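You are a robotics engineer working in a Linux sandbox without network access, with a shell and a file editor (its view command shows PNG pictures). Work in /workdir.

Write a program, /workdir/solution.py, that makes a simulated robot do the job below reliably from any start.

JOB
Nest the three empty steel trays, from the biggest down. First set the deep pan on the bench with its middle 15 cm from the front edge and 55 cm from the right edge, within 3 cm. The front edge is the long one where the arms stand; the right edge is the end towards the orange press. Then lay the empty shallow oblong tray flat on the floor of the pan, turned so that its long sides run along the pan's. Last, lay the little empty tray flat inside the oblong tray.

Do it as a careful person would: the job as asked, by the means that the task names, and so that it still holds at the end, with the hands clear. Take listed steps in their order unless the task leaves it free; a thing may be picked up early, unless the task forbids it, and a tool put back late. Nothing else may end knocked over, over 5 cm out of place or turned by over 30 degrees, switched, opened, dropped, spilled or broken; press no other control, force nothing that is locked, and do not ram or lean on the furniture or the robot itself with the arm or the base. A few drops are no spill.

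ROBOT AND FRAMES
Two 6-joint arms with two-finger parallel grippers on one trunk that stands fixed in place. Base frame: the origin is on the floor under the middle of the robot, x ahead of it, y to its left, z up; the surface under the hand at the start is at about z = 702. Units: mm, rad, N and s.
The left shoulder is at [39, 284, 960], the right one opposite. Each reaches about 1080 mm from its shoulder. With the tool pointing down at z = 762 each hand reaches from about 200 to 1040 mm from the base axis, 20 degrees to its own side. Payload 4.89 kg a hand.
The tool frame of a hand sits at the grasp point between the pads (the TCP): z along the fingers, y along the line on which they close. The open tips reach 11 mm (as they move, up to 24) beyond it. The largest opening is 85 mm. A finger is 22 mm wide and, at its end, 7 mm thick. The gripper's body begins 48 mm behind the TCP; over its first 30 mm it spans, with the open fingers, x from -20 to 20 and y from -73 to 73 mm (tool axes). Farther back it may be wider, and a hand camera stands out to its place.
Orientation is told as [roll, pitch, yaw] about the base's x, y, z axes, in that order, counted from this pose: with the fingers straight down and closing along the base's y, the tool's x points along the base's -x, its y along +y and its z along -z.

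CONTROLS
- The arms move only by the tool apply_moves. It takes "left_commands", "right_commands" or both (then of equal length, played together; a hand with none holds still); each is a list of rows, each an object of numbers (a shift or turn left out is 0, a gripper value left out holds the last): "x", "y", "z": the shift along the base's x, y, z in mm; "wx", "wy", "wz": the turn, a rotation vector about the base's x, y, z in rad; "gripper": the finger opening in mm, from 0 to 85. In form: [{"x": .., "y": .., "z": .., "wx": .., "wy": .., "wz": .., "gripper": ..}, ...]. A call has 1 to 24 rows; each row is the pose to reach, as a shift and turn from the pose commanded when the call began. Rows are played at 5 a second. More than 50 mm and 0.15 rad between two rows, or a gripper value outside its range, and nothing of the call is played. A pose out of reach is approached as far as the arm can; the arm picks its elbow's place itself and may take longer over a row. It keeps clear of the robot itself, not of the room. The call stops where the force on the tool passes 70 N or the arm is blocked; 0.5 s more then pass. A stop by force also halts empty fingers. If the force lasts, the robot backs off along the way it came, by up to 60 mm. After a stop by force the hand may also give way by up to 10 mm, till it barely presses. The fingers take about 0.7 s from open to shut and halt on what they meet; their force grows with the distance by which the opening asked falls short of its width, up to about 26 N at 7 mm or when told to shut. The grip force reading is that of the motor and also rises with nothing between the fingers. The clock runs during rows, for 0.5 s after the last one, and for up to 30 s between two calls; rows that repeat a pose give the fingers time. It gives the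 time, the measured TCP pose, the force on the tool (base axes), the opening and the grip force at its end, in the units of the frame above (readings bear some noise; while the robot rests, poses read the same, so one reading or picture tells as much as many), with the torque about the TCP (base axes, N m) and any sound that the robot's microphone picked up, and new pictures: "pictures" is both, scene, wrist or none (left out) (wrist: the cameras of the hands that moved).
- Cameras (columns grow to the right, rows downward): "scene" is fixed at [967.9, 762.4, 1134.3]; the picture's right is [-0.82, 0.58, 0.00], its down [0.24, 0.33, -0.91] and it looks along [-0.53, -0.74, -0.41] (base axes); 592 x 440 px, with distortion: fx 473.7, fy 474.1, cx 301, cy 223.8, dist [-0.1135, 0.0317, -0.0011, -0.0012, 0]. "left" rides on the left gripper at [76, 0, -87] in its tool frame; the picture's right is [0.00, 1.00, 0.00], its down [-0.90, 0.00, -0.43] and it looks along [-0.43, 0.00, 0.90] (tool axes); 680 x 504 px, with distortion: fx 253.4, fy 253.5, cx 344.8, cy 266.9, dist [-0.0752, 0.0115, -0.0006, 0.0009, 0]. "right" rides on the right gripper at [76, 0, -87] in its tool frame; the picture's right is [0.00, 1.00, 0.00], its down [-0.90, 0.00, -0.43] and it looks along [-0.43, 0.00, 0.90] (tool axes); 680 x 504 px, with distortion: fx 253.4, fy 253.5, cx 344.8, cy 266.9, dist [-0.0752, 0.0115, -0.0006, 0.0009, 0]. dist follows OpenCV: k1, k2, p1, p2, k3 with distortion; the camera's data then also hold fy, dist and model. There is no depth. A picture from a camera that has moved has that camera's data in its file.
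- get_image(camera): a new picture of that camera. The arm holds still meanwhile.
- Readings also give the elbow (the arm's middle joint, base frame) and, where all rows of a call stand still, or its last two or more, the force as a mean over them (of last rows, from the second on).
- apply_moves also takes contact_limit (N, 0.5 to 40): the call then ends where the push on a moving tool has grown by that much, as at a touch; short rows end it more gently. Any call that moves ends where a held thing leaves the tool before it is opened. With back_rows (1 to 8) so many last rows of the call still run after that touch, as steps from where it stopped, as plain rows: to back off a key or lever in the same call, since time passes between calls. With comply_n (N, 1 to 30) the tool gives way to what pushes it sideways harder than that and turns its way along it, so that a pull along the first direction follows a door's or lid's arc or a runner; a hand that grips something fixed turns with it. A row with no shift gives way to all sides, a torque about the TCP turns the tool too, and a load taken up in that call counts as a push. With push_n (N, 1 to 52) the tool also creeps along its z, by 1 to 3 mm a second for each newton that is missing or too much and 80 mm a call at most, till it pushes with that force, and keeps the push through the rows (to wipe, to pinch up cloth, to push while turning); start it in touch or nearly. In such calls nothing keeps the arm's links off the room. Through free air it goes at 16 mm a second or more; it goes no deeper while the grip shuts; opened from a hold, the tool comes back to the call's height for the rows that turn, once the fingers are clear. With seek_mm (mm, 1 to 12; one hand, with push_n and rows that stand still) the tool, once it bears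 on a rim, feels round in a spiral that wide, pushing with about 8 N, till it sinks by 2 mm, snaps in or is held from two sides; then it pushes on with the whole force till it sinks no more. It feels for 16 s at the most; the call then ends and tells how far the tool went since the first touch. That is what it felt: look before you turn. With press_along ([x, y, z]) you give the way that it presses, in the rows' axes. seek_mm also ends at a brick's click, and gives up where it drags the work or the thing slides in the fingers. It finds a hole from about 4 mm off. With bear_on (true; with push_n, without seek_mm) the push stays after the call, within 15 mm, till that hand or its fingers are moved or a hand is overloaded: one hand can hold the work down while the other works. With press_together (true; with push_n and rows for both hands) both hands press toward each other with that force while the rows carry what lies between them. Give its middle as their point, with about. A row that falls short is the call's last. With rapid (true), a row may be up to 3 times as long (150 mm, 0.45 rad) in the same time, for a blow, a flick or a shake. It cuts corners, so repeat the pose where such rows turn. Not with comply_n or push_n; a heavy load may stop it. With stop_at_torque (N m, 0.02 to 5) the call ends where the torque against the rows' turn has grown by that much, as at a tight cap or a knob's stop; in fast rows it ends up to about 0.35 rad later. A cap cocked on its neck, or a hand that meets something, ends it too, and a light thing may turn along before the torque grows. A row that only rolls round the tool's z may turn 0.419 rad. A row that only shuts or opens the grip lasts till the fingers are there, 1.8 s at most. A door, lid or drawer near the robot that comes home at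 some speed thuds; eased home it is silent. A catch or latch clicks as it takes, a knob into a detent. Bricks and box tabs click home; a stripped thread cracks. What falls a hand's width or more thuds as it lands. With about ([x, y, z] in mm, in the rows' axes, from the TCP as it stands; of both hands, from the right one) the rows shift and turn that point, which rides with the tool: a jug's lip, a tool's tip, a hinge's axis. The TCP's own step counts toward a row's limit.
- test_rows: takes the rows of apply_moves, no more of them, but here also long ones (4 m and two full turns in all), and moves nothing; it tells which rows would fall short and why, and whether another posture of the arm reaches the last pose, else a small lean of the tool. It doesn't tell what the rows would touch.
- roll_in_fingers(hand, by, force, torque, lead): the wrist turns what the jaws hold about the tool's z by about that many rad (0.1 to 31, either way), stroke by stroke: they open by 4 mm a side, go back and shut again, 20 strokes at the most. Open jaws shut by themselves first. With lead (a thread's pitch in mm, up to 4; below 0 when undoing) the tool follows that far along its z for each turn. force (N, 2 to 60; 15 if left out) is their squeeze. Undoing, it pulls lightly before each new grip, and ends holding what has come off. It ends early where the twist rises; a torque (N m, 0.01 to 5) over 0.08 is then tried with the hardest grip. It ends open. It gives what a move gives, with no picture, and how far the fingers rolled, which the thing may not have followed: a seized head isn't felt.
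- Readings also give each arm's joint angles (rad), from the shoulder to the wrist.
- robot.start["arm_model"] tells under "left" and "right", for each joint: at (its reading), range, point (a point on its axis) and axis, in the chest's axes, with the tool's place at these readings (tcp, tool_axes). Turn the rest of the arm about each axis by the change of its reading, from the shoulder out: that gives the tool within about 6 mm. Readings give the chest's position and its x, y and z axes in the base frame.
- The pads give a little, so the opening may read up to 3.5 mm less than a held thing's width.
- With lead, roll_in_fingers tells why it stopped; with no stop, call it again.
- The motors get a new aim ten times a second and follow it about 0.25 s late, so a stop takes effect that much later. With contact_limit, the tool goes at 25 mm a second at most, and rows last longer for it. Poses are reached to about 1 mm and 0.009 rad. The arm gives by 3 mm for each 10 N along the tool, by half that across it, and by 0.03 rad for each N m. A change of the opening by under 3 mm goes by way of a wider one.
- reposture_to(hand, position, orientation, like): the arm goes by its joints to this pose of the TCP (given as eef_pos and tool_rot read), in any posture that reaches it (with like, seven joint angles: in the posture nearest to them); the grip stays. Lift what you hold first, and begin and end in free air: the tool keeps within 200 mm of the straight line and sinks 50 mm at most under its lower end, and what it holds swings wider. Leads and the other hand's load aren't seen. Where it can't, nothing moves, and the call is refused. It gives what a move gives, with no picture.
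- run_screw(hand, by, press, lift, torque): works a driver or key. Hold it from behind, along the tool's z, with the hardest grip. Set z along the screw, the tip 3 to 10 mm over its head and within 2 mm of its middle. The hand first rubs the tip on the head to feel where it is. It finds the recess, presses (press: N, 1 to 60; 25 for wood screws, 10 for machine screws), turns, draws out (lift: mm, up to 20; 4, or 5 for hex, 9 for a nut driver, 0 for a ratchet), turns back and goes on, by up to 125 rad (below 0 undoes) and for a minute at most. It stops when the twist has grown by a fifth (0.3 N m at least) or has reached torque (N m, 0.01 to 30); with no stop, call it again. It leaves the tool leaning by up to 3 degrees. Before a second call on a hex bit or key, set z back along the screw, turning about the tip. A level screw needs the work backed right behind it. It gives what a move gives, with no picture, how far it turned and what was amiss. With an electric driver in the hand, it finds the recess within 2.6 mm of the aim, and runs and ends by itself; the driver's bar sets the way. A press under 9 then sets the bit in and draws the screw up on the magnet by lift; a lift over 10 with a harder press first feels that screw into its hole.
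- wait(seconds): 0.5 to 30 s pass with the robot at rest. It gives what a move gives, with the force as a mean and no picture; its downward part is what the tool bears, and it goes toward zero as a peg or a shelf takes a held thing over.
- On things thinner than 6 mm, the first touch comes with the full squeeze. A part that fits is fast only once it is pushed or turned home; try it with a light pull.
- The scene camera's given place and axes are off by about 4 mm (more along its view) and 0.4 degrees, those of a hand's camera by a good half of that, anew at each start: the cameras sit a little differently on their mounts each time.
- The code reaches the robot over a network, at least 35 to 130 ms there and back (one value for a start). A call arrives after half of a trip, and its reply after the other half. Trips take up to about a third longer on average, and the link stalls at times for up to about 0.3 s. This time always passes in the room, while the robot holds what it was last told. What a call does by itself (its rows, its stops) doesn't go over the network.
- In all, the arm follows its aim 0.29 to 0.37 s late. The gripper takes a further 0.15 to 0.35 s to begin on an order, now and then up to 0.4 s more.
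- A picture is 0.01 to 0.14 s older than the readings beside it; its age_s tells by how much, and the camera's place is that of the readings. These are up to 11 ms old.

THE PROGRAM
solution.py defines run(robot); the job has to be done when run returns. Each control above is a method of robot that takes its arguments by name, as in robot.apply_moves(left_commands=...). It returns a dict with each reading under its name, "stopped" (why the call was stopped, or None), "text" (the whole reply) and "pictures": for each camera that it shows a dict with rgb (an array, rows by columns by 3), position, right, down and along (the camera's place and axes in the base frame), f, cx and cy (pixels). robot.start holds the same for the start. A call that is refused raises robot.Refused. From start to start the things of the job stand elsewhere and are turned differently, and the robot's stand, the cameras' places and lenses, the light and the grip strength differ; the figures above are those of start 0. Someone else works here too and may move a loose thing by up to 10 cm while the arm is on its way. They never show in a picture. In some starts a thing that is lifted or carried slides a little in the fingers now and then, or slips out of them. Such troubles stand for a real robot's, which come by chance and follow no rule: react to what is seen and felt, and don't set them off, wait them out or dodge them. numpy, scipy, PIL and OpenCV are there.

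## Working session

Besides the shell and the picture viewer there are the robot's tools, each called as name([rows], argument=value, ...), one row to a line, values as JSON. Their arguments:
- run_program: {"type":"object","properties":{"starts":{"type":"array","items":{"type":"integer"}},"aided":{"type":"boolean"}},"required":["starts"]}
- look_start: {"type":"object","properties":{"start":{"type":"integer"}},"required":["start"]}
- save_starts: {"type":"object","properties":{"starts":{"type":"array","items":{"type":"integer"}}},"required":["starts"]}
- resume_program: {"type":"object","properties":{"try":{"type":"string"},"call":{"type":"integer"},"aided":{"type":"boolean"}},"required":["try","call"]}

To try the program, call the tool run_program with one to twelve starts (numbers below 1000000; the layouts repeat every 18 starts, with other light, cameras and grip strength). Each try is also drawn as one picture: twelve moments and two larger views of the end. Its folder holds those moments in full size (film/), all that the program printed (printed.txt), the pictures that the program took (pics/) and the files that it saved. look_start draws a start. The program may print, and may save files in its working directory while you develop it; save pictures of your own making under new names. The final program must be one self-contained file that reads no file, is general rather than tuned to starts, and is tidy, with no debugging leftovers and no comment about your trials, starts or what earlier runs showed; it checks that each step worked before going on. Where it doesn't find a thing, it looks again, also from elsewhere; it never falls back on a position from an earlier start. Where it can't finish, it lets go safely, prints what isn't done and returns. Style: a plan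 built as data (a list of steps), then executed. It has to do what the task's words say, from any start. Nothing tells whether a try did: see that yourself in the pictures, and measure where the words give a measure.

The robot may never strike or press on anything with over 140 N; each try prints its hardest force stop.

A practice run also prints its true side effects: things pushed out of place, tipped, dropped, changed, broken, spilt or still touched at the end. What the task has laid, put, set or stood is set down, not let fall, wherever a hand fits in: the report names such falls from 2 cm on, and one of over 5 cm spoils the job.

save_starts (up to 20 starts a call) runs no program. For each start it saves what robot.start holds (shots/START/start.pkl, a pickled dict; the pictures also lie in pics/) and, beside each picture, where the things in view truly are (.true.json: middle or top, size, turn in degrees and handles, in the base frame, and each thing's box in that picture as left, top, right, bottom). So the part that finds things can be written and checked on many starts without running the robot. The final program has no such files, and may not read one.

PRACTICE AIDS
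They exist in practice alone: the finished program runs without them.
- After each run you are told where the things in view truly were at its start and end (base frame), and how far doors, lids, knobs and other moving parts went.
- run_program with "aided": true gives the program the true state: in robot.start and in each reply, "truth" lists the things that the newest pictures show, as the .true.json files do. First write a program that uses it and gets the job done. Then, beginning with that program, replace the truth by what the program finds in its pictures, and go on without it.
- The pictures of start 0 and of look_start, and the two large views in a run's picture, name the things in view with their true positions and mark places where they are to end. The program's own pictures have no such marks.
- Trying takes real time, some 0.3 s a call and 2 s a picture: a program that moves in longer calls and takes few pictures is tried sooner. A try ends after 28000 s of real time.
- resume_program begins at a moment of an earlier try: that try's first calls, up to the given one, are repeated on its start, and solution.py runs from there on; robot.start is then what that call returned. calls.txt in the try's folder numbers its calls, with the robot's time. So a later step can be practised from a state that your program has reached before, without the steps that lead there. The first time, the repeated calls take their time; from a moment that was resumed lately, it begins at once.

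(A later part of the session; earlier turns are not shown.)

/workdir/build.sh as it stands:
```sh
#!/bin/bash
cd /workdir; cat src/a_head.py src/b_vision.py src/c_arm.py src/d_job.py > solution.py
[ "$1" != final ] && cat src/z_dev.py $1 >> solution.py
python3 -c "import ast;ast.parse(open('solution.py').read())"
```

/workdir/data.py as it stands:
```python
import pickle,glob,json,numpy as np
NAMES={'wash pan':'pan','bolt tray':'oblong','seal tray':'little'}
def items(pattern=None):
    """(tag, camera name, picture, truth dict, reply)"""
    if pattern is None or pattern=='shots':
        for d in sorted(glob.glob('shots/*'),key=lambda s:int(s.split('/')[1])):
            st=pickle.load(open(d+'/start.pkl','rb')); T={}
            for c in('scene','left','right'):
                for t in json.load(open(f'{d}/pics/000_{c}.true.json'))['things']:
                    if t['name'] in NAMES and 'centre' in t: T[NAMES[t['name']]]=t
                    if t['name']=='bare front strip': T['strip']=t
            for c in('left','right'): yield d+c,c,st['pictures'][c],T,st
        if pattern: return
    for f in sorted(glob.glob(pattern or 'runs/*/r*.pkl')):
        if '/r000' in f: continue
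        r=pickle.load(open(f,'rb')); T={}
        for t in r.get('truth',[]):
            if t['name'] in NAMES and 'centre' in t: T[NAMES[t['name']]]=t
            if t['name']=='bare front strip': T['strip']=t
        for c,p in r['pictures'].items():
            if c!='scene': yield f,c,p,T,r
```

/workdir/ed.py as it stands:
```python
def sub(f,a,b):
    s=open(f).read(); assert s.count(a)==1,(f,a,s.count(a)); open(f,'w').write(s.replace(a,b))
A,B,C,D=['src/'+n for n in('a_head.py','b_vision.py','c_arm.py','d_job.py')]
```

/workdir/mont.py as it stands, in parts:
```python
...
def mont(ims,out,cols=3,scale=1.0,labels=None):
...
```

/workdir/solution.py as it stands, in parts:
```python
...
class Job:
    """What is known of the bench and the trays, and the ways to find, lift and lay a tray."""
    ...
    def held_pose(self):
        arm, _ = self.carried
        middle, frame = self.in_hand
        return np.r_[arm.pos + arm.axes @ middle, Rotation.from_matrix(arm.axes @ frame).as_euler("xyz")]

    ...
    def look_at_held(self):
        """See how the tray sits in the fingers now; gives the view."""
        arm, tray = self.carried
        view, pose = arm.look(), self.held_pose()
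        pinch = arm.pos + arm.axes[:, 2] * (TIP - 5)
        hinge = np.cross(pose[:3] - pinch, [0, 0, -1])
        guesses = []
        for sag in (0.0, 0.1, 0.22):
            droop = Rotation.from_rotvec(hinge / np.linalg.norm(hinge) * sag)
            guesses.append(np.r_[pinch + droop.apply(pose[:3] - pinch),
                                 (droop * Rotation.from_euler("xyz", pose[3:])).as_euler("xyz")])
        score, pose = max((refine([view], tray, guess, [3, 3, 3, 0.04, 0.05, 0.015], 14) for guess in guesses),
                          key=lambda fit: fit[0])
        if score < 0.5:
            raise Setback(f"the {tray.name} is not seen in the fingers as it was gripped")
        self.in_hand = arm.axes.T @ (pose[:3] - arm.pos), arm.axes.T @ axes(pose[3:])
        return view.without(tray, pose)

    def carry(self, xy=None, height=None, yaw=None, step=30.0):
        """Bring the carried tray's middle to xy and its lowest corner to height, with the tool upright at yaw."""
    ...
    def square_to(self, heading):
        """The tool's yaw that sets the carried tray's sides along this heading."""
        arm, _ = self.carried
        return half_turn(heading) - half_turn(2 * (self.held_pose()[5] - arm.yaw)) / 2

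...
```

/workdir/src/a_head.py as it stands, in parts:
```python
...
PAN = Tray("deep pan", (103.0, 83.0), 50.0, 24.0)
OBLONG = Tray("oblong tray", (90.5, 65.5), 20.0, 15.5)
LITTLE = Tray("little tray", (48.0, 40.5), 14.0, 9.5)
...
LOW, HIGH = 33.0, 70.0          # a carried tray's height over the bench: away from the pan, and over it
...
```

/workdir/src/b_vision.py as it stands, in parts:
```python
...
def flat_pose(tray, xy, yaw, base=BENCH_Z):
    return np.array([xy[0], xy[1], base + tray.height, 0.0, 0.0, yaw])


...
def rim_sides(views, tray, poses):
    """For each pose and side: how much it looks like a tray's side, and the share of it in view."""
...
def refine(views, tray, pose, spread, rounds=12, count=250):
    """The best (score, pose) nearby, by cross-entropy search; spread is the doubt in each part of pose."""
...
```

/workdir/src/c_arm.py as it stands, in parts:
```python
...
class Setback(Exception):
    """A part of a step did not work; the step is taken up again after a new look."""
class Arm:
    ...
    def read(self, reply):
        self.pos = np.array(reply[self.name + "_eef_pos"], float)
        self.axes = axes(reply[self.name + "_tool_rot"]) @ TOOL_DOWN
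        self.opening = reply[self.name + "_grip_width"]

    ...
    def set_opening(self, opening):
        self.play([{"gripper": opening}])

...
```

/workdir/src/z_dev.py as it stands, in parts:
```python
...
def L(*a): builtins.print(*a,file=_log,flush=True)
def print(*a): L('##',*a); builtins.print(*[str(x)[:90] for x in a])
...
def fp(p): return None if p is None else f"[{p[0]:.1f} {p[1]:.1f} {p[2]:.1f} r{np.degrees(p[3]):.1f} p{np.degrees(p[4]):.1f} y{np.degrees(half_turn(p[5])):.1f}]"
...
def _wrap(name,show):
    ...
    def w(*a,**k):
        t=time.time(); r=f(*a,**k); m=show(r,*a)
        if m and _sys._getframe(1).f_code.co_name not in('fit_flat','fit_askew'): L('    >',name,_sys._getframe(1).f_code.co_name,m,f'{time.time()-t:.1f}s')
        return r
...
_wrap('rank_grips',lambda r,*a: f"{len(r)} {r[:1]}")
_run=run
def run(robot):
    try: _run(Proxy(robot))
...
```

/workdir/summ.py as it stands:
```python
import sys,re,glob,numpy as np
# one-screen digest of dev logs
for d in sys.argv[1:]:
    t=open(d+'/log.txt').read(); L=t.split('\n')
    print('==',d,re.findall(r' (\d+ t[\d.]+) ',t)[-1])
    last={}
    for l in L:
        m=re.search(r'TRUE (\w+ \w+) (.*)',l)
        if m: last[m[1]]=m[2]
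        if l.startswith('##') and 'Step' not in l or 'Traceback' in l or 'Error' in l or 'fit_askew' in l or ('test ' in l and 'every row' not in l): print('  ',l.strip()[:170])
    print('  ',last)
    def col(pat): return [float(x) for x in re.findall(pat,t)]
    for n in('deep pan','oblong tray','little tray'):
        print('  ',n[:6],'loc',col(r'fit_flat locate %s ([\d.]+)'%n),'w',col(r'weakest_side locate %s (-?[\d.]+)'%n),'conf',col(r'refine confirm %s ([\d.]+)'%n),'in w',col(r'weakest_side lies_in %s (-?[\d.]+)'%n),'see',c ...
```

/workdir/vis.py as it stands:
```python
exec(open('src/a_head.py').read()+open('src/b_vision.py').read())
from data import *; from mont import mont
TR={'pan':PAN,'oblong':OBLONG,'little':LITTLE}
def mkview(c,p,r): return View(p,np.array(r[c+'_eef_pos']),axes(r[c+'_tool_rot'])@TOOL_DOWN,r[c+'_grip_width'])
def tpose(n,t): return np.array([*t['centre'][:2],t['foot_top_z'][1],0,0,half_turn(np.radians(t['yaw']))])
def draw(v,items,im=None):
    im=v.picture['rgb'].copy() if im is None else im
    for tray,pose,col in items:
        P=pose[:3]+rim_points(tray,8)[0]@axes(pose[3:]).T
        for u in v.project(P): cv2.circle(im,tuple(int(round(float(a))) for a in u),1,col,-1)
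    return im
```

run_program(starts=[6,10,15,4], aided=true)

```text
start 6: the program ran to its end; ended at 137 s after 83 calls; force stops 0; side effects: none; picture: runs/007_start6/film.png
truly, at the start (base frame, mm): wash pan middle [574.0, 163.0, 727.0], turned 180.0 degrees; bare front strip top [620.0, 0.0, 702.0], turned 180.0 degrees; bolt tray middle [604.0, 513.0, 712.0], turned -119.0 degrees; wash pan top [574.0, 163.0, 705.0], turned 180.0 degrees; seal tray middle [658.0, -348.0, 709.0], turned -25.0 degrees; bolt tray top [604.0, 513.0, 705.0], turned -119.0 degrees; cam bearing cap middle [816.0, 343.0, 713.0], turned -178.0 degrees; cam bearing cap middle [818.0, 301.0, 713.0], turned -179.0 degrees; cam bearing cap middle [813.0, 259.0, 713.0], turned 179.0 degrees; cam bearing cap middle [817.0, 217.0, 713.0], turned 179.0 degrees; cam bearing cap middle [815.0, 175.0, 713.0], turned 180.0 degrees; spring retainer middle [919.0, 339.0, 710.0], turned 180.0 degrees; spring retainer middle [919.0, 389.0, 710.0], turned 180.0 degrees; spring retainer middle [919.0, 287.0, 710.0], turned 180.0 degrees; spring retainer middle [920.0, 241.0, 710.0], turned 180.0 degrees; wire brush middle [780.0, 625.0, 722.0], turned -90.0 degrees
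truly, at the end (base frame, mm): wash pan middle [642.0, -163.0, 727.0], turned 180.0 degrees; bare front strip top [620.0, 0.0, 702.0], turned 180.0 degrees; bolt tray middle [644.0, -173.0, 716.0], turned 180.0 degrees; wash pan top [642.0, -163.0, 705.0], turned 180.0 degrees; seal tray middle [643.0, -165.0, 717.0], turned -1.0 degrees; bolt tray top [644.0, -173.0, 709.0], turned 180.0 degrees; cam bearing cap middle [816.0, 343.0, 713.0], turned -178.0 degrees; cam bearing cap middle [818.0, 301.0, 713.0], turned -179.0 degrees; cam bearing cap middle [813.0, 259.0, 713.0], turned 179.0 degrees; wire hook middle [810.0, -475.0, 704.0], turned -155.0 degrees; cam bearing cap middle [817.0, 217.0, 713.0], turned 179.0 degrees; cam bearing cap middle [815.0, 175.0, 713.0], turned 180.0 degrees; spring retainer middle [919.0, 339.0, 710.0], turned 180.0 degrees; spring retainer middle [919.0, 287.0, 710.0], turned 180.0 degrees; spring retainer middle [919.0, 389.0, 710.0], turned 180.0 degrees; wire brush middle [780.0, 625.0, 722.0], turned -90.0 degrees
truly, parts that move: second valve guide slides from 0 (shut) to 1 (open) mm: 0 at the start, 0 to 0 on the way, 0 at the end; third valve guide slides from 0 (shut) to 1 (open) mm: 0 at the start, 0 to 0 on the way, 0 at the end; fourth valve guide slides from 0 (shut) to 1 (open) mm: 0 at the start, 0 to 0 on the way, 0 at the end; fifth valve guide slides from 0 (shut) to 1 (open) mm: 0 at the start, 0 to 0 on the way, 0 at the end; sixth valve guide slides from 0 (shut) to 1 (open) mm: 0 at the start, 0 to 0 on the way, 0 at the end; seventh valve guide slides from 0 (shut) to 1 (open) mm: 0 at the start, 0 to 0 on the way, 0 at the end
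Step: set the deep pan at its place on the bench
Step: lay the oblong tray flat in the pan
Setback: the oblong tray has been moved
Step: lay the oblong tray flat in the pan
Step: lay the little tray flat in the oblong tray
Done: the three trays are nested at the pan's place.

start 10: the program ran to its end; ended at 139 s after 92 calls; force stops 0; side effects: none; picture: runs/007_start10/film.png
truly, at the start (base frame, mm): wash pan middle [789.0, 163.0, 727.0], turned 180.0 degrees; bare front strip top [670.0, 100.0, 702.0], turned 180.0 degrees; bolt tray middle [702.0, 445.0, 712.0], turned -44.0 degrees; wash pan top [789.0, 163.0, 705.0], turned 180.0 degrees; seal tray middle [731.0, -355.0, 709.0], turned 159.0 degrees; bolt tray top [702.0, 445.0, 705.0], turned -44.0 degrees; wire hook middle [860.0, -375.0, 704.0], turned -155.0 degrees; cam bearing cap middle [863.0, 359.0, 713.0], turned 179.0 degrees; cam bearing cap middle [868.0, 317.0, 713.0], turned 179.0 degrees; cam bearing cap middle [865.0, 275.0, 713.0], turned 180.0 degrees; cam bearing cap middle [868.0, 401.0, 713.0], turned -179.0 degrees; cam bearing cap middle [866.0, 443.0, 713.0], turned -178.0 degrees
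truly, at the end (base frame, mm): wash pan middle [695.0, -64.0, 727.0], turned 180.0 degrees; bare front strip top [670.0, 100.0, 702.0], turned 180.0 degrees; bolt tray middle [697.0, -74.0, 716.0], turned -1.0 degrees; wash pan top [695.0, -64.0, 705.0], turned 180.0 degrees; seal tray middle [698.0, -67.0, 717.0], turned 179.0 degrees; bolt tray top [697.0, -74.0, 709.0], turned -1.0 degrees; cam bearing cap middle [863.0, 359.0, 713.0], turned 179.0 degrees; cam bearing cap middle [868.0, 317.0, 713.0], turned 179.0 degrees; cam bearing cap middle [865.0, 275.0, 713.0], turned 180.0 degrees; cam bearing cap middle [868.0, 401.0, 713.0], turned -179.0 degrees; cam bearing cap middle [866.0, 443.0, 713.0], turned -178.0 degrees; wire hook middle [860.0, -375.0, 704.0], turned -155.0 degrees; mobile phone middle [878.0, -545.0, 706.0], turned -172.0 degrees; spring retainer middle [971.0, 341.0, 710.0], turned 180.0 degrees
truly, parts that move: first valve guide slides from 0 (shut) to 1 (open) mm: 0 at the start, 0 to 0 on the way, 0 at the end; second valve guide slides from 0 (shut) to 1 (open) mm: 0 at the start, 0 to 0 on the way, 0 at the end; third valve guide slides from 0 (shut) to 1 (open) mm: 0 at the start, 0 to 0 on the way, 0 at the end; fourth valve guide slides from 0 (shut) to 1 (open) mm: 0 at the start, 0 to 0 on the way, 0 at the end; fifth valve guide slides from 0 (shut) to 1 (open) mm: 0 at the start, 0 to 0 on the way, 0 at the end
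Step: set the deep pan at its place on the bench
Step: lay the oblong tray flat in the pan
Setback: the oblong tray slipped out of the fingers
Step: lay the oblong tray flat in the pan
Step: lay the little tray flat in the oblong tray
Done: the three trays are nested at the pan's place.

start 15: the program ran to its end; ended at 114 s after 72 calls; force stops 0; side effects: none; picture: runs/007_start15/film.png
truly, at the start (base frame, mm): wash pan middle [794.0, 68.0, 727.0], turned 180.0 degrees; bare front strip top [670.0, 0.0, 702.0], turned 180.0 degrees; bolt tray middle [624.0, 402.0, 712.0], turned -72.0 degrees; wash pan top [794.0, 68.0, 705.0], turned 180.0 degrees; seal tray middle [699.0, -464.0, 709.0], turned 63.0 degrees; bolt tray top [624.0, 402.0, 705.0], turned -72.0 degrees; wire hook middle [860.0, -475.0, 704.0], turned -155.0 degrees
truly, at the end (base frame, mm): wash pan middle [685.0, -173.0, 727.0], turned 180.0 degrees; bare front strip top [670.0, 0.0, 702.0], turned 180.0 degrees; bolt tray middle [687.0, -186.0, 716.0], turned -1.0 degrees; wash pan top [685.0, -173.0, 705.0], turned 180.0 degrees; seal tray middle [688.0, -176.0, 717.0], turned -1.0 degrees; bolt tray top [687.0, -186.0, 709.0], turned -1.0 degrees; cam bearing cap middle [866.0, 343.0, 713.0], turned -178.0 degrees; cam bearing cap middle [868.0, 301.0, 713.0], turned -179.0 degrees; cam bearing cap middle [863.0, 259.0, 713.0], turned 179.0 degrees; wire hook middle [860.0, -475.0, 704.0], turned -155.0 degrees; cam bearing cap middle [867.0, 217.0, 713.0], turned 179.0 degrees; cam bearing cap middle [865.0, 175.0, 713.0], turned 180.0 degrees; wire brush middle [830.0, 625.0, 722.0], turned -90.0 degrees; mobile phone middle [878.0, -645.0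, 706.0], turned -172.0 degrees; spring retainer middle [969.0, 339.0, 710.0], turned 180.0 degrees
truly, parts that move: second valve guide slides from 0 (shut) to 1 (open) mm: 0 at the start, 0 to 0 on the way, 0 at the end; fifth valve guide slides from 0 (shut) to 1 (open) mm: 0 at the start, 0 to 0 on the way, 0 at the end
Step: set the deep pan at its place on the bench
Step: lay the oblong tray flat in the pan
Step: lay the little tray flat in the oblong tray
Done: the three trays are nested at the pan's place.

start 4: the program ran to its end; ended at 112 s after 70 calls; force stops 0; side effects: none; picture: runs/007_start4/film.png
truly, at the start (base frame, mm): wash pan middle [653.0, 204.0, 727.0], turned 180.0 degrees; bare front strip top [670.0, 50.0, 702.0], turned 180.0 degrees; bolt tray middle [633.0, 546.0, 712.0], turned 171.0 degrees; wash pan top [653.0, 204.0, 705.0], turned 180.0 degrees; seal tray middle [685.0, -464.0, 709.0], turned -73.0 degrees; bolt tray top [633.0, 546.0, 705.0], turned 171.0 degrees; cam bearing cap middle [863.0, 309.0, 713.0], turned 179.0 degrees; cam bearing cap middle [867.0, 267.0, 713.0], turned 179.0 degrees; cam bearing cap middle [868.0, 351.0, 713.0], turned -179.0 degrees; cam bearing cap middle [865.0, 225.0, 713.0], turned 180.0 degrees; cam bearing cap middle [866.0, 393.0, 713.0], turned -178.0 degrees; spring retainer middle [970.0, 291.0, 710.0], turned 180.0 degrees; spring retainer middle [969.0, 337.0, 710.0], turned 180.0 degrees; spring retainer middle [969.0, 389.0, 710.0], turned 180.0 degrees; spring retainer middle [969.0, 439.0, 710.0], turned 180.0 degrees; spring retainer middle [1010.0, 290.0, 710.0], turned 180.0 degrees
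truly, at the end (base frame, mm): wash pan middle [688.0, -124.0, 727.0], turned 180.0 degrees; bare front strip top [670.0, 50.0, 702.0], turned 180.0 degrees; bolt tray middle [688.0, -132.0, 716.0], turned 179.0 degrees; wash pan top [688.0, -124.0, 705.0], turned 180.0 degrees; seal tray middle [688.0, -127.0, 717.0], turned -1.0 degrees; bolt tray top [688.0, -132.0, 709.0], turned 179.0 degrees; cam bearing cap middle [863.0, 309.0, 713.0], turned 179.0 degrees; cam bearing cap middle [868.0, 351.0, 713.0], turned -179.0 degrees; cam bearing cap middle [866.0, 393.0, 713.0], turned -178.0 degrees; cam bearing cap middle [867.0, 267.0, 713.0], turned 179.0 degrees; wire hook middle [860.0, -425.0, 704.0], turned -155.0 degrees; cam bearing cap middle [865.0, 225.0, 713.0], turned 180.0 degrees; mobile phone middle [878.0, -595.0, 706.0], turned -172.0 degrees; spring retainer middle [969.0, 337.0, 710.0], turned 180.0 degrees
truly, parts that move: second valve guide slides from 0 (shut) to 1 (open) mm: 0 at the start, 0 to 0 on the way, 0 at the end; third valve guide slides from 0 (shut) to 1 (open) mm: 0 at the start, 0 to 0 on the way, 0 at the end; fourth valve guide slides from 0 (shut) to 1 (open) mm: 0 at the start, 0 to 0 on the way, 0 at the end; fifth valve guide slides from 0 (shut) to 1 (open) mm: 0 at the start, 0 to 0 on the way, 0 at the end
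Step: set the deep pan at its place on the bench
Step: lay the oblong tray flat in the pan
Step: lay the little tray flat in the oblong tray
Done: the three trays are nested at the pan's place.
```

```bash
cd /workdir && python3 summ.py runs/007_start*; grep -n -B14 -A6 "slipped" runs/007_start10/log.txt | cut -c1-170
```

```text
== runs/007_start10 92 t139.2
   ## Setback: the oblong tray slipped out of the fingers
   ## Done: the three trays are nested at the pan's place.
   {'wash pan': '[695.0, -64.0, 727.0] y 0 tilt 0 [702.0, 752.0]', 'bolt tray': '[697.0, -74.0, 716.0] y -1 tilt 0 [706.0, 726.0]', 'seal tray': '[698.0, -67.0, 717.0] y -1 tilt 0 [710.0, 724.0]'}
   deep p loc [1.29, 1.29, 1.08, 1.1, 1.1, 1.11] w [1.14, 1.13, 0.82, 0.81, 0.81, 0.81] conf [1.02] in w [] see [1.03, 0.81, 0.81]
   oblong loc [1.38, 1.37] w [1.29, 1.26] conf [0.99, 0.99] in w [0.11, 1.36, 1.35] see []
   little loc [1.3] w [1.19] conf [0.87] in w [-0.0, 1.13] see []
== runs/007_start15 72 t113.5
   ## Done: the three trays are nested at the pan's place.
   {'wash pan': '[685.0, -173.0, 727.0] y 0 tilt 0 [702.0, 752.0]', 'bolt tray': '[687.0, -186.0, 716.0] y -1 tilt 0 [706.0, 726.0]', 'seal tray': '[688.0, -176.0, 717.0] y -1 tilt 0 [710.0, 724.0]'}
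   deep p loc [1.16, 1.21, 1.07, 1.03, 1.09] w [0.91, 0.97, 0.85, 0.78, 0.9] conf [0.84] in w [] see [0.87, 1.15, 1.11]
   oblong loc [1.33] w [1.09] conf [0.96] in w [0.06, 0.13, 1.29, 1.33] see []
   little loc [1.4] w [1.28] conf [1.0] in w [0.05, 1.09] see []
== runs/007_start4 70 t111.7
   ## Done: the three trays are nested at the pan's place.
   {'wash pan': '[688.0, -124.0, 727.0] y 0 tilt 0 [702.0, 752.0]', 'bolt tray': '[688.0, -132.0, 716.0] y -1 tilt 0 [706.0, 726.0]', 'seal tray': '[688.0, -127.0, 717.0] y -1 tilt 0 [710.0, 724.0]'}
   deep p loc [1.12, 1.11, 1.14, 1.13, 1.13] w [0.89, 0.89, 0.82, 0.79, 0.83] conf [0.88] in w [] see [0.86, 0.78]
   oblong loc [1.32] w [1.21] conf [1.07] in w [1.11, 1.11] see []
   little loc [1.27] w [1.17] conf [0.94] in w [-0.05, 1.13] see []
== runs/007_start6 83 t137.3
   ## Setback: the oblong tray has been moved
   ## Done: the three trays are nested at the pan's place.
   {'wash pan': '[642.0, -163.0, 727.0] y 0 tilt 0 [702.0, 752.0]', 'bolt tray': '[644.0, -173.0, 716.0] y 0 tilt 0 [706.0, 726.0]', 'seal tray': '[643.0, -165.0, 717.0] y -1 tilt 0 [710.0, 724.0]'}
   deep p loc [1.01, 1.01, 1.07, 1.07, 1.06, 1.05] w [0.74, 0.77, 0.82, 0.75, 0.8, 0.75] conf [0.89] in w [] see [1.05, 1.2, 1.21]
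   oblong loc [1.42, 1.39, 1.39] w [1.35, 1.29] conf [0.11, 1.04] in w [0.11, 0.07, 0.06, 1.41, 1.38] see []
   little loc [1.39] w [1.12] conf [0.99] in w [0.0, 1.23] see []
62-  pic 9
63-    > refine confirm oblong tray 0.99[703.3 445.6 722.8 r0.0 p0.0 y-44.1] 0.1s
64-    > fit_flat confirm oblong tray 0.99[703.3 445.7 722.8 r0.0 p0.0 y-44.2] 0.94[699.3 442.2 718.0 r0.0 p0.0 y-44.1] 0.7s
65-  32 t48.3 settle<pick_up l [748.3, 492.2, 764.5] [0.003, -0.007, -0.768] Fz 0.4 w 24.7 
66-  33 t50.5 pick_up<<module> l [748.3, 494.0, 729.8] [-0.005, 0.009, -0.768] Fz 1.0 w 24.7 
67-  34 t51.8 set_opening<pick_up l [748.7, 494.1, 730.1] [-0.003, 0.005, -0.766] Fz 4.3 w 2.8 
68-      TRUE bolt tray [704.0, 446.0, 712.0] y -44 tilt 0 [702.0, 722.0]
69-  pic 10
70-    > refine <genexpr> oblong tray 0.94[704.6 447.4 720.4 r-2.0 p-0.4 y-44.0] 0.1s
71-    > refine <genexpr> oblong tray 0.93[704.0 448.0 709.9 r6.2 p-0.0 y-44.4] 0.1s
72-    > refine <genexpr> oblong tray 0.92[704.0 447.9 710.0 r6.3 p0.1 y-44.5] 0.1s
73-  36 t53.7 carry<lift l [749.7, 494.5, 766.8] [-0.005, 0.007, -0.768] Fz -0.9 w 0.0 
74-      TRUE bolt tray [703.0, 446.0, 712.0] y -44 tilt 0 [702.0, 722.0]
75-  37 t55.0 set_opening<check_hold l [749.7, 494.4, 766.8] [-0.005, 0.007, -0.77] Fz -0.2 w 9.7 
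76:## Setback: the oblong tray slipped out of the fingers
77-  38 t56.3 go_over<look_from l [748.8, 495.3, 846.8] [-0.005, 0.007, -0.768] Fz 0.6 w 9.7 
78-  39 t60.1 go_over<look_from l [732.8, -69.3, 884.9] [0.007, -0.002, -0.007] Fz 0.6 w 85.1 
79-  pic 11
80-    > fit_flat locate deep pan 1.10[695.4 -68.7 752.7 r0.0 p0.0 y-0.6] 0.77[695.5 -57.3 752.7 r0.0 p0.0 y-0.6] 0.6s
81-    > weakest_side locate deep pan 0.81 0.0s
82-    > fit_flat lies_in oblong tray 0.71[694.7 -53.2 727.1 r0.0 p0.0 y-1.0] 0.62[694.6 -63.7 727.4 r0.0 p0.0 y-1.3] 0.5s
```

View /workdir/runs/007_start10/film.png

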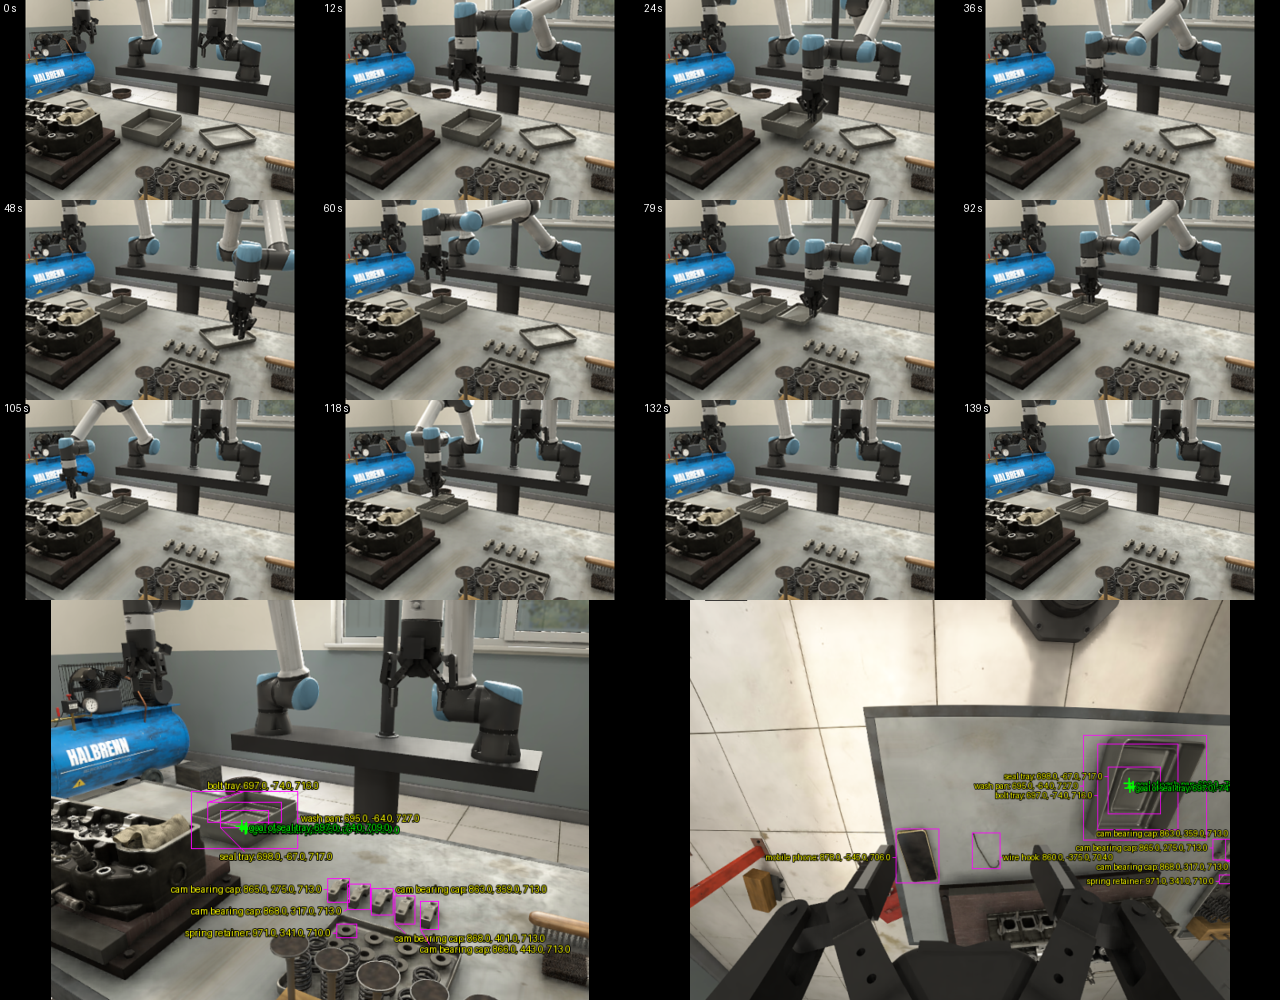

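```bash
cd /workdir && export OMP_NUM_THREADS=1 OPENBLAS_NUM_THREADS=1 && grep -h "genexpr" runs/007_start*/log.txt | awk '{printf "%s %s %s %s %s | ", $4,$6,$8,$9,$10; if(NR%3==0)print ""}' | sed 's/\[[0-9.]*//g' ; cat > u1.py <<'E'
from vis import *
R=np.radians
f,c,p,T,r=next(items('runs/007_start10/r010*.pkl')); v=mkview(c,p,r)
a=np.array([704.6,447.4,720.4,R(-2),R(-.4),R(-44)]); b=np.array([704,448,709.9,R(6.2),0,R(-44.4)])
for q in(a,b): print(np.round(rim_sides([v],OBLONG,q[None]),2).tolist())
mont([draw(v,[(OBLONG,a,(0,255,0)),(OBLONG,b,(255,0,0))])],'m.png',1,1.4)
E
python3 u1.py
```

```text
oblong 0.94 720.4 r-2.0 p-0.4 | oblong 0.93 709.9 r6.2 p-0.0 | oblong 0.92 710.0 r6.3 p0.1 | 
oblong 0.93 721.5 r-1.2 p-0.4 | oblong 0.93 710.0 r6.2 p0.1 | oblong 0.92 710.5 r6.7 p0.2 | 
oblong 0.99 754.6 r-0.2 p-0.5 | oblong 0.99 754.7 r-0.1 p-0.4 | oblong 0.86 742.4 r7.5 p0.7 | 
oblong 0.89 793.8 r-1.6 p-1.1 | oblong 0.85 780.8 r5.1 p-0.0 | oblong 0.83 780.0 r8.5 p0.3 | 
little 0.77 712.7 r1.2 p-0.3 | little 0.70 710.6 r-5.0 p-1.1 | little 0.69 711.1 r-7.2 p-1.4 | 
little 0.79 748.5 r1.4 p-0.3 | little 0.79 748.2 r1.2 p0.1 | little 0.47 739.4 r-8.1 p-1.7 | 
little 0.81 786.7 r2.0 p0.3 | little 0.77 784.4 r1.8 p-0.3 | little 0.50 781.0 r-6.4 p-0.8 | 
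little 0.81 786.6 r2.7 p0.5 | little 0.76 783.3 r-2.0 p-0.4 | little 0.49 778.0 r-7.4 p-1.6 | 
oblong 0.90 718.9 r-1.2 p0.1 | oblong 0.89 717.6 r3.2 p-0.0 | oblong 0.80 706.5 r9.3 p0.4 | 
oblong 0.90 756.2 r0.4 p-0.0 | oblong 1.00 749.0 r-3.0 p-0.5 | oblong 0.83 740.8 r7.9 p0.6 | 
oblong 0.92 795.9 r-4.1 p-0.7 | oblong 0.92 796.1 r-3.5 p-0.7 | oblong 0.86 783.6 r4.1 p0.1 | 
little 0.74 715.3 r1.5 p0.5 | little 0.69 713.2 r-3.9 p-0.7 | little 0.64 704.5 r-10.1 p-2.1 | 
little 0.81 749.1 r1.4 p-0.4 | little 0.77 745.5 r-1.4 p-1.0 | little 0.75 749.3 r-5.8 p-1.8 | 
little 0.80 787.5 r1.1 p-0.3 | little 0.78 783.8 r-1.5 p-1.0 | little 0.55 774.7 r-10.3 p-2.9 | 
little 0.80 786.8 r1.9 p0.1 | little 0.77 784.2 r-1.7 p-1.2 | little 0.54 775.7 r-10.7 p-3.2 | 
oblong 0.86 723.0 r-1.4 p-0.7 | oblong 0.81 710.9 r6.5 p0.4 | oblong 0.81 711.2 r6.8 p0.5 | 
oblong 0.91 754.2 r-1.6 p-0.6 | oblong 0.91 754.0 r-1.6 p-0.5 | oblong 0.77 742.7 r6.4 p0.2 | 
oblong 0.90 793.0 r-2.9 p-0.6 | oblong 0.82 792.9 r0.7 p-0.4 | oblong 0.82 780.9 r5.0 p0.6 | 
little 0.75 716.2 r0.8 p-0.2 | little 0.75 717.0 r-0.3 p-0.4 | little 0.67 713.0 r-8.3 p-2.0 | 
little 0.77 747.3 r1.5 p0.6 | little 0.77 746.9 r0.8 p0.6 | little 0.73 745.4 r-5.5 p-0.7 | 
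little 0.82 785.5 r4.4 p1.3 | little 0.76 783.8 r-3.4 p0.3 | little 0.76 784.5 r-5.7 p-0.1 | 
oblong 0.89 720.3 r-0.4 p-1.0 | oblong 0.89 720.3 r-0.4 p-0.9 | oblong 0.79 711.1 r8.0 p0.5 | 
oblong 0.98 755.5 r-0.9 p-0.2 | oblong 0.98 755.4 r-0.5 p0.1 | oblong 0.83 740.6 r8.5 p1.3 | 
oblong 0.92 791.7 r-1.8 p0.2 | oblong 0.88 790.7 r1.3 p0.3 | oblong 0.87 774.4 r5.3 p0.7 | 
little 0.74 711.3 r2.0 p-0.0 | little 0.70 714.5 r-1.1 p-1.2 | little 0.67 717.2 r-4.6 p-0.9 | 
little 0.78 748.6 r2.2 p0.3 | little 0.74 745.3 r-1.3 p-0.6 | little 0.55 739.7 r-5.0 p0.8 | 
little 0.80 787.9 r3.2 p0.3 | little 0.76 784.8 r-1.3 p-0.6 | little 0.63 778.8 r-4.5 p-0.5 | 
little 0.79 787.6 r3.1 p1.1 | little 0.75 785.5 r-2.3 p0.3 | little 0.60 778.4 r-4.0 p0.2 | 
[[[0.0, 1.52, 1.52, 1.25]], [[0.0, 1.0, 0.35, 0.9]]]
[[[0.0, 1.52, 0.88, 1.34]], [[0.0, 1.0, 0.4, 1.0]]]
```

View /workdir/m.png

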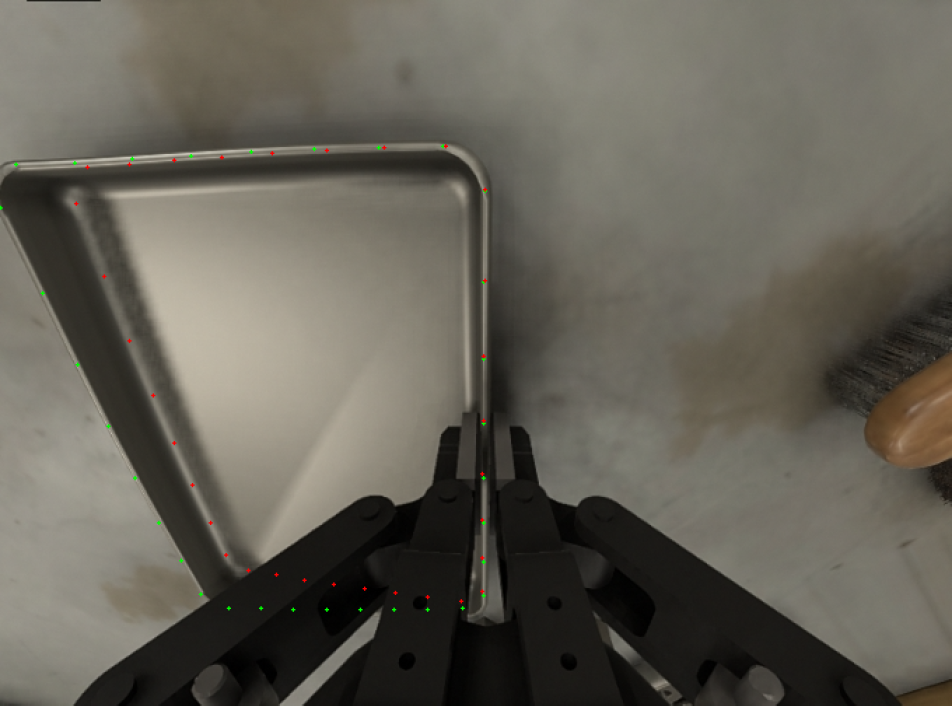

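```bash
cd /workdir && python3 - <<'E'
from ed import *
sub(D,'''        score, pose = max((refine([view], tray, guess, [3, 3, 3, 0.04, 0.05, 0.015], 14) for guess in guesses),
                          key=lambda fit: fit[0])
''','''        fits = [refine([view], tray, guess, [3, 3, 3, 0.04, 0.05, 0.015], 14) for guess in guesses]
        score, pose = max(fits, key=lambda fit: fit[0] - 0.008 * np.linalg.norm(fit[1][:3] - pose[:3]))
''')
s=open('src/z_dev.py').read().replace("not in('fit_flat','fit_askew')","not in('fit_flat','fit_askew','<listcomp>','look_at_held')")
s=s.replace("_run=run\n","""_lah=Job.look_at_held
def _w(self):
    v=_lah(self); L('    > held',fp(self.held_pose()),'drop %.1f'%(self.in_hand[0][2]-self.first_depth)); return v
Job.look_at_held=_w
_run=run
""")
open('src/z_dev.py','w').write(s)
E
cat > inj_drop.py <<'E'

ROUNDS=30
_lay=Job.lay_inside
_drops={OBLONG:[(0,150),(0,110),(0,70),(0,35)],LITTLE:[]}
def lay(self,step):
    arm,tray=self.carried
    if not _drops[tray]: return _lay(self,step)
    d=_drops[tray].pop(0); pan=self.poses[PAN]
    self.carry(height=HIGH,step=15)
    self.carry(pan[:2]+d,yaw=self.square_to(pan[5]))
    arm.set_opening(20); self.carried=None; self.poses[tray]=flat_pose(tray,pan[:2]+d,0)
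    raise Setback(f'INJECTED drop {tray.name} {d}')
Job.lay_inside=lay
E
./build.sh inj_drop.py
```

```text
(no output)
```

run_program(starts=[4], aided=true)

```text
start 4: the program ran to its end; ended at 340 s after 225 calls; force stops 0; side effects: none; picture: runs/008_start4/film.png
truly, at the start (base frame, mm): wash pan middle [653.0, 204.0, 727.0], turned 180.0 degrees; bare front strip top [670.0, 50.0, 702.0], turned 180.0 degrees; bolt tray middle [633.0, 546.0, 712.0], turned 171.0 degrees; wash pan top [653.0, 204.0, 705.0], turned 180.0 degrees; seal tray middle [685.0, -464.0, 709.0], turned -73.0 degrees; bolt tray top [633.0, 546.0, 705.0], turned 171.0 degrees; cam bearing cap middle [863.0, 309.0, 713.0], turned 179.0 degrees; cam bearing cap middle [867.0, 267.0, 713.0], turned 179.0 degrees; cam bearing cap middle [868.0, 351.0, 713.0], turned -179.0 degrees; cam bearing cap middle [865.0, 225.0, 713.0], turned 180.0 degrees; cam bearing cap middle [866.0, 393.0, 713.0], turned -178.0 degrees; spring retainer middle [970.0, 291.0, 710.0], turned 180.0 degrees; spring retainer middle [969.0, 337.0, 710.0], turned 180.0 degrees; spring retainer middle [969.0, 389.0, 710.0], turned 180.0 degrees; spring retainer middle [969.0, 439.0, 710.0], turned 180.0 degrees; spring retainer middle [1010.0, 290.0, 710.0], turned 180.0 degrees
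truly, at the end (base frame, mm): wash pan middle [688.0, -124.0, 727.0], turned -180.0 degrees; bare front strip top [670.0, 50.0, 702.0], turned 180.0 degrees; bolt tray middle [689.0, -132.0, 716.0], turned 180.0 degrees; wash pan top [688.0, -124.0, 705.0], turned -180.0 degrees; seal tray middle [690.0, -125.0, 717.0], turned -1.0 degrees; bolt tray top [689.0, -132.0, 709.0], turned 180.0 degrees; cam bearing cap middle [863.0, 309.0, 713.0], turned 179.0 degrees; cam bearing cap middle [868.0, 351.0, 713.0], turned -179.0 degrees; cam bearing cap middle [866.0, 393.0, 713.0], turned -178.0 degrees; cam bearing cap middle [867.0, 267.0, 713.0], turned 179.0 degrees; wire hook middle [860.0, -425.0, 704.0], turned -155.0 degrees; cam bearing cap middle [865.0, 225.0, 713.0], turned 180.0 degrees; mobile phone middle [878.0, -595.0, 706.0], turned -172.0 degrees; spring retainer middle [969.0, 337.0, 710.0], turned 180.0 degrees
truly, parts that move: second valve guide slides from 0 (shut) to 1 (open) mm: 0 at the start, 0 to 0 on the way, 0 at the end; third valve guide slides from 0 (shut) to 1 (open) mm: 0 at the start, 0 to 0 on the way, 0 at the end; fourth valve guide slides from 0 (shut) to 1 (open) mm: 0 at the start, 0 to 0 on the way, 0 at the end; fifth valve guide slides from 0 (shut) to 1 (open) mm: 0 at the start, 0 to 0 on the way, 0 at the end; seventh valve guide slides from 0 (shut) to 1 (open) mm: 0 at the start, 0 to 0 on the way, 0 at the end; sixth valve guide slides from 0 (shut) to 1 (open) mm: 0 at the start, 0 to 0 on the way, 0 at the end
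Step: set the deep pan at its place on the bench
Step: lay the oblong tray flat in the pan
Setback: INJECTED drop oblong tray (0, 150)
Step: lay the oblong tray flat in the pan
Setback: INJECTED drop oblong tray (0, 110)
Step: lay the oblong tray flat in the pan
Setback: INJECTED drop oblong tray (0, 70)
Step: set the deep pan at its place on the bench
Setback: the fingers met something on their way to the deep pan
Step: lay the oblong tray flat in the pan
Setback: INJECTED drop oblong tray (0, 35)
Step: lay the oblong tray flat in the pan
Setback: the deep pan is not where it was
Step: lay the oblong tray flat in the pan
Step: lay the little tray flat in the oblong tray
Done: the three trays are nested at the pan's place.
```

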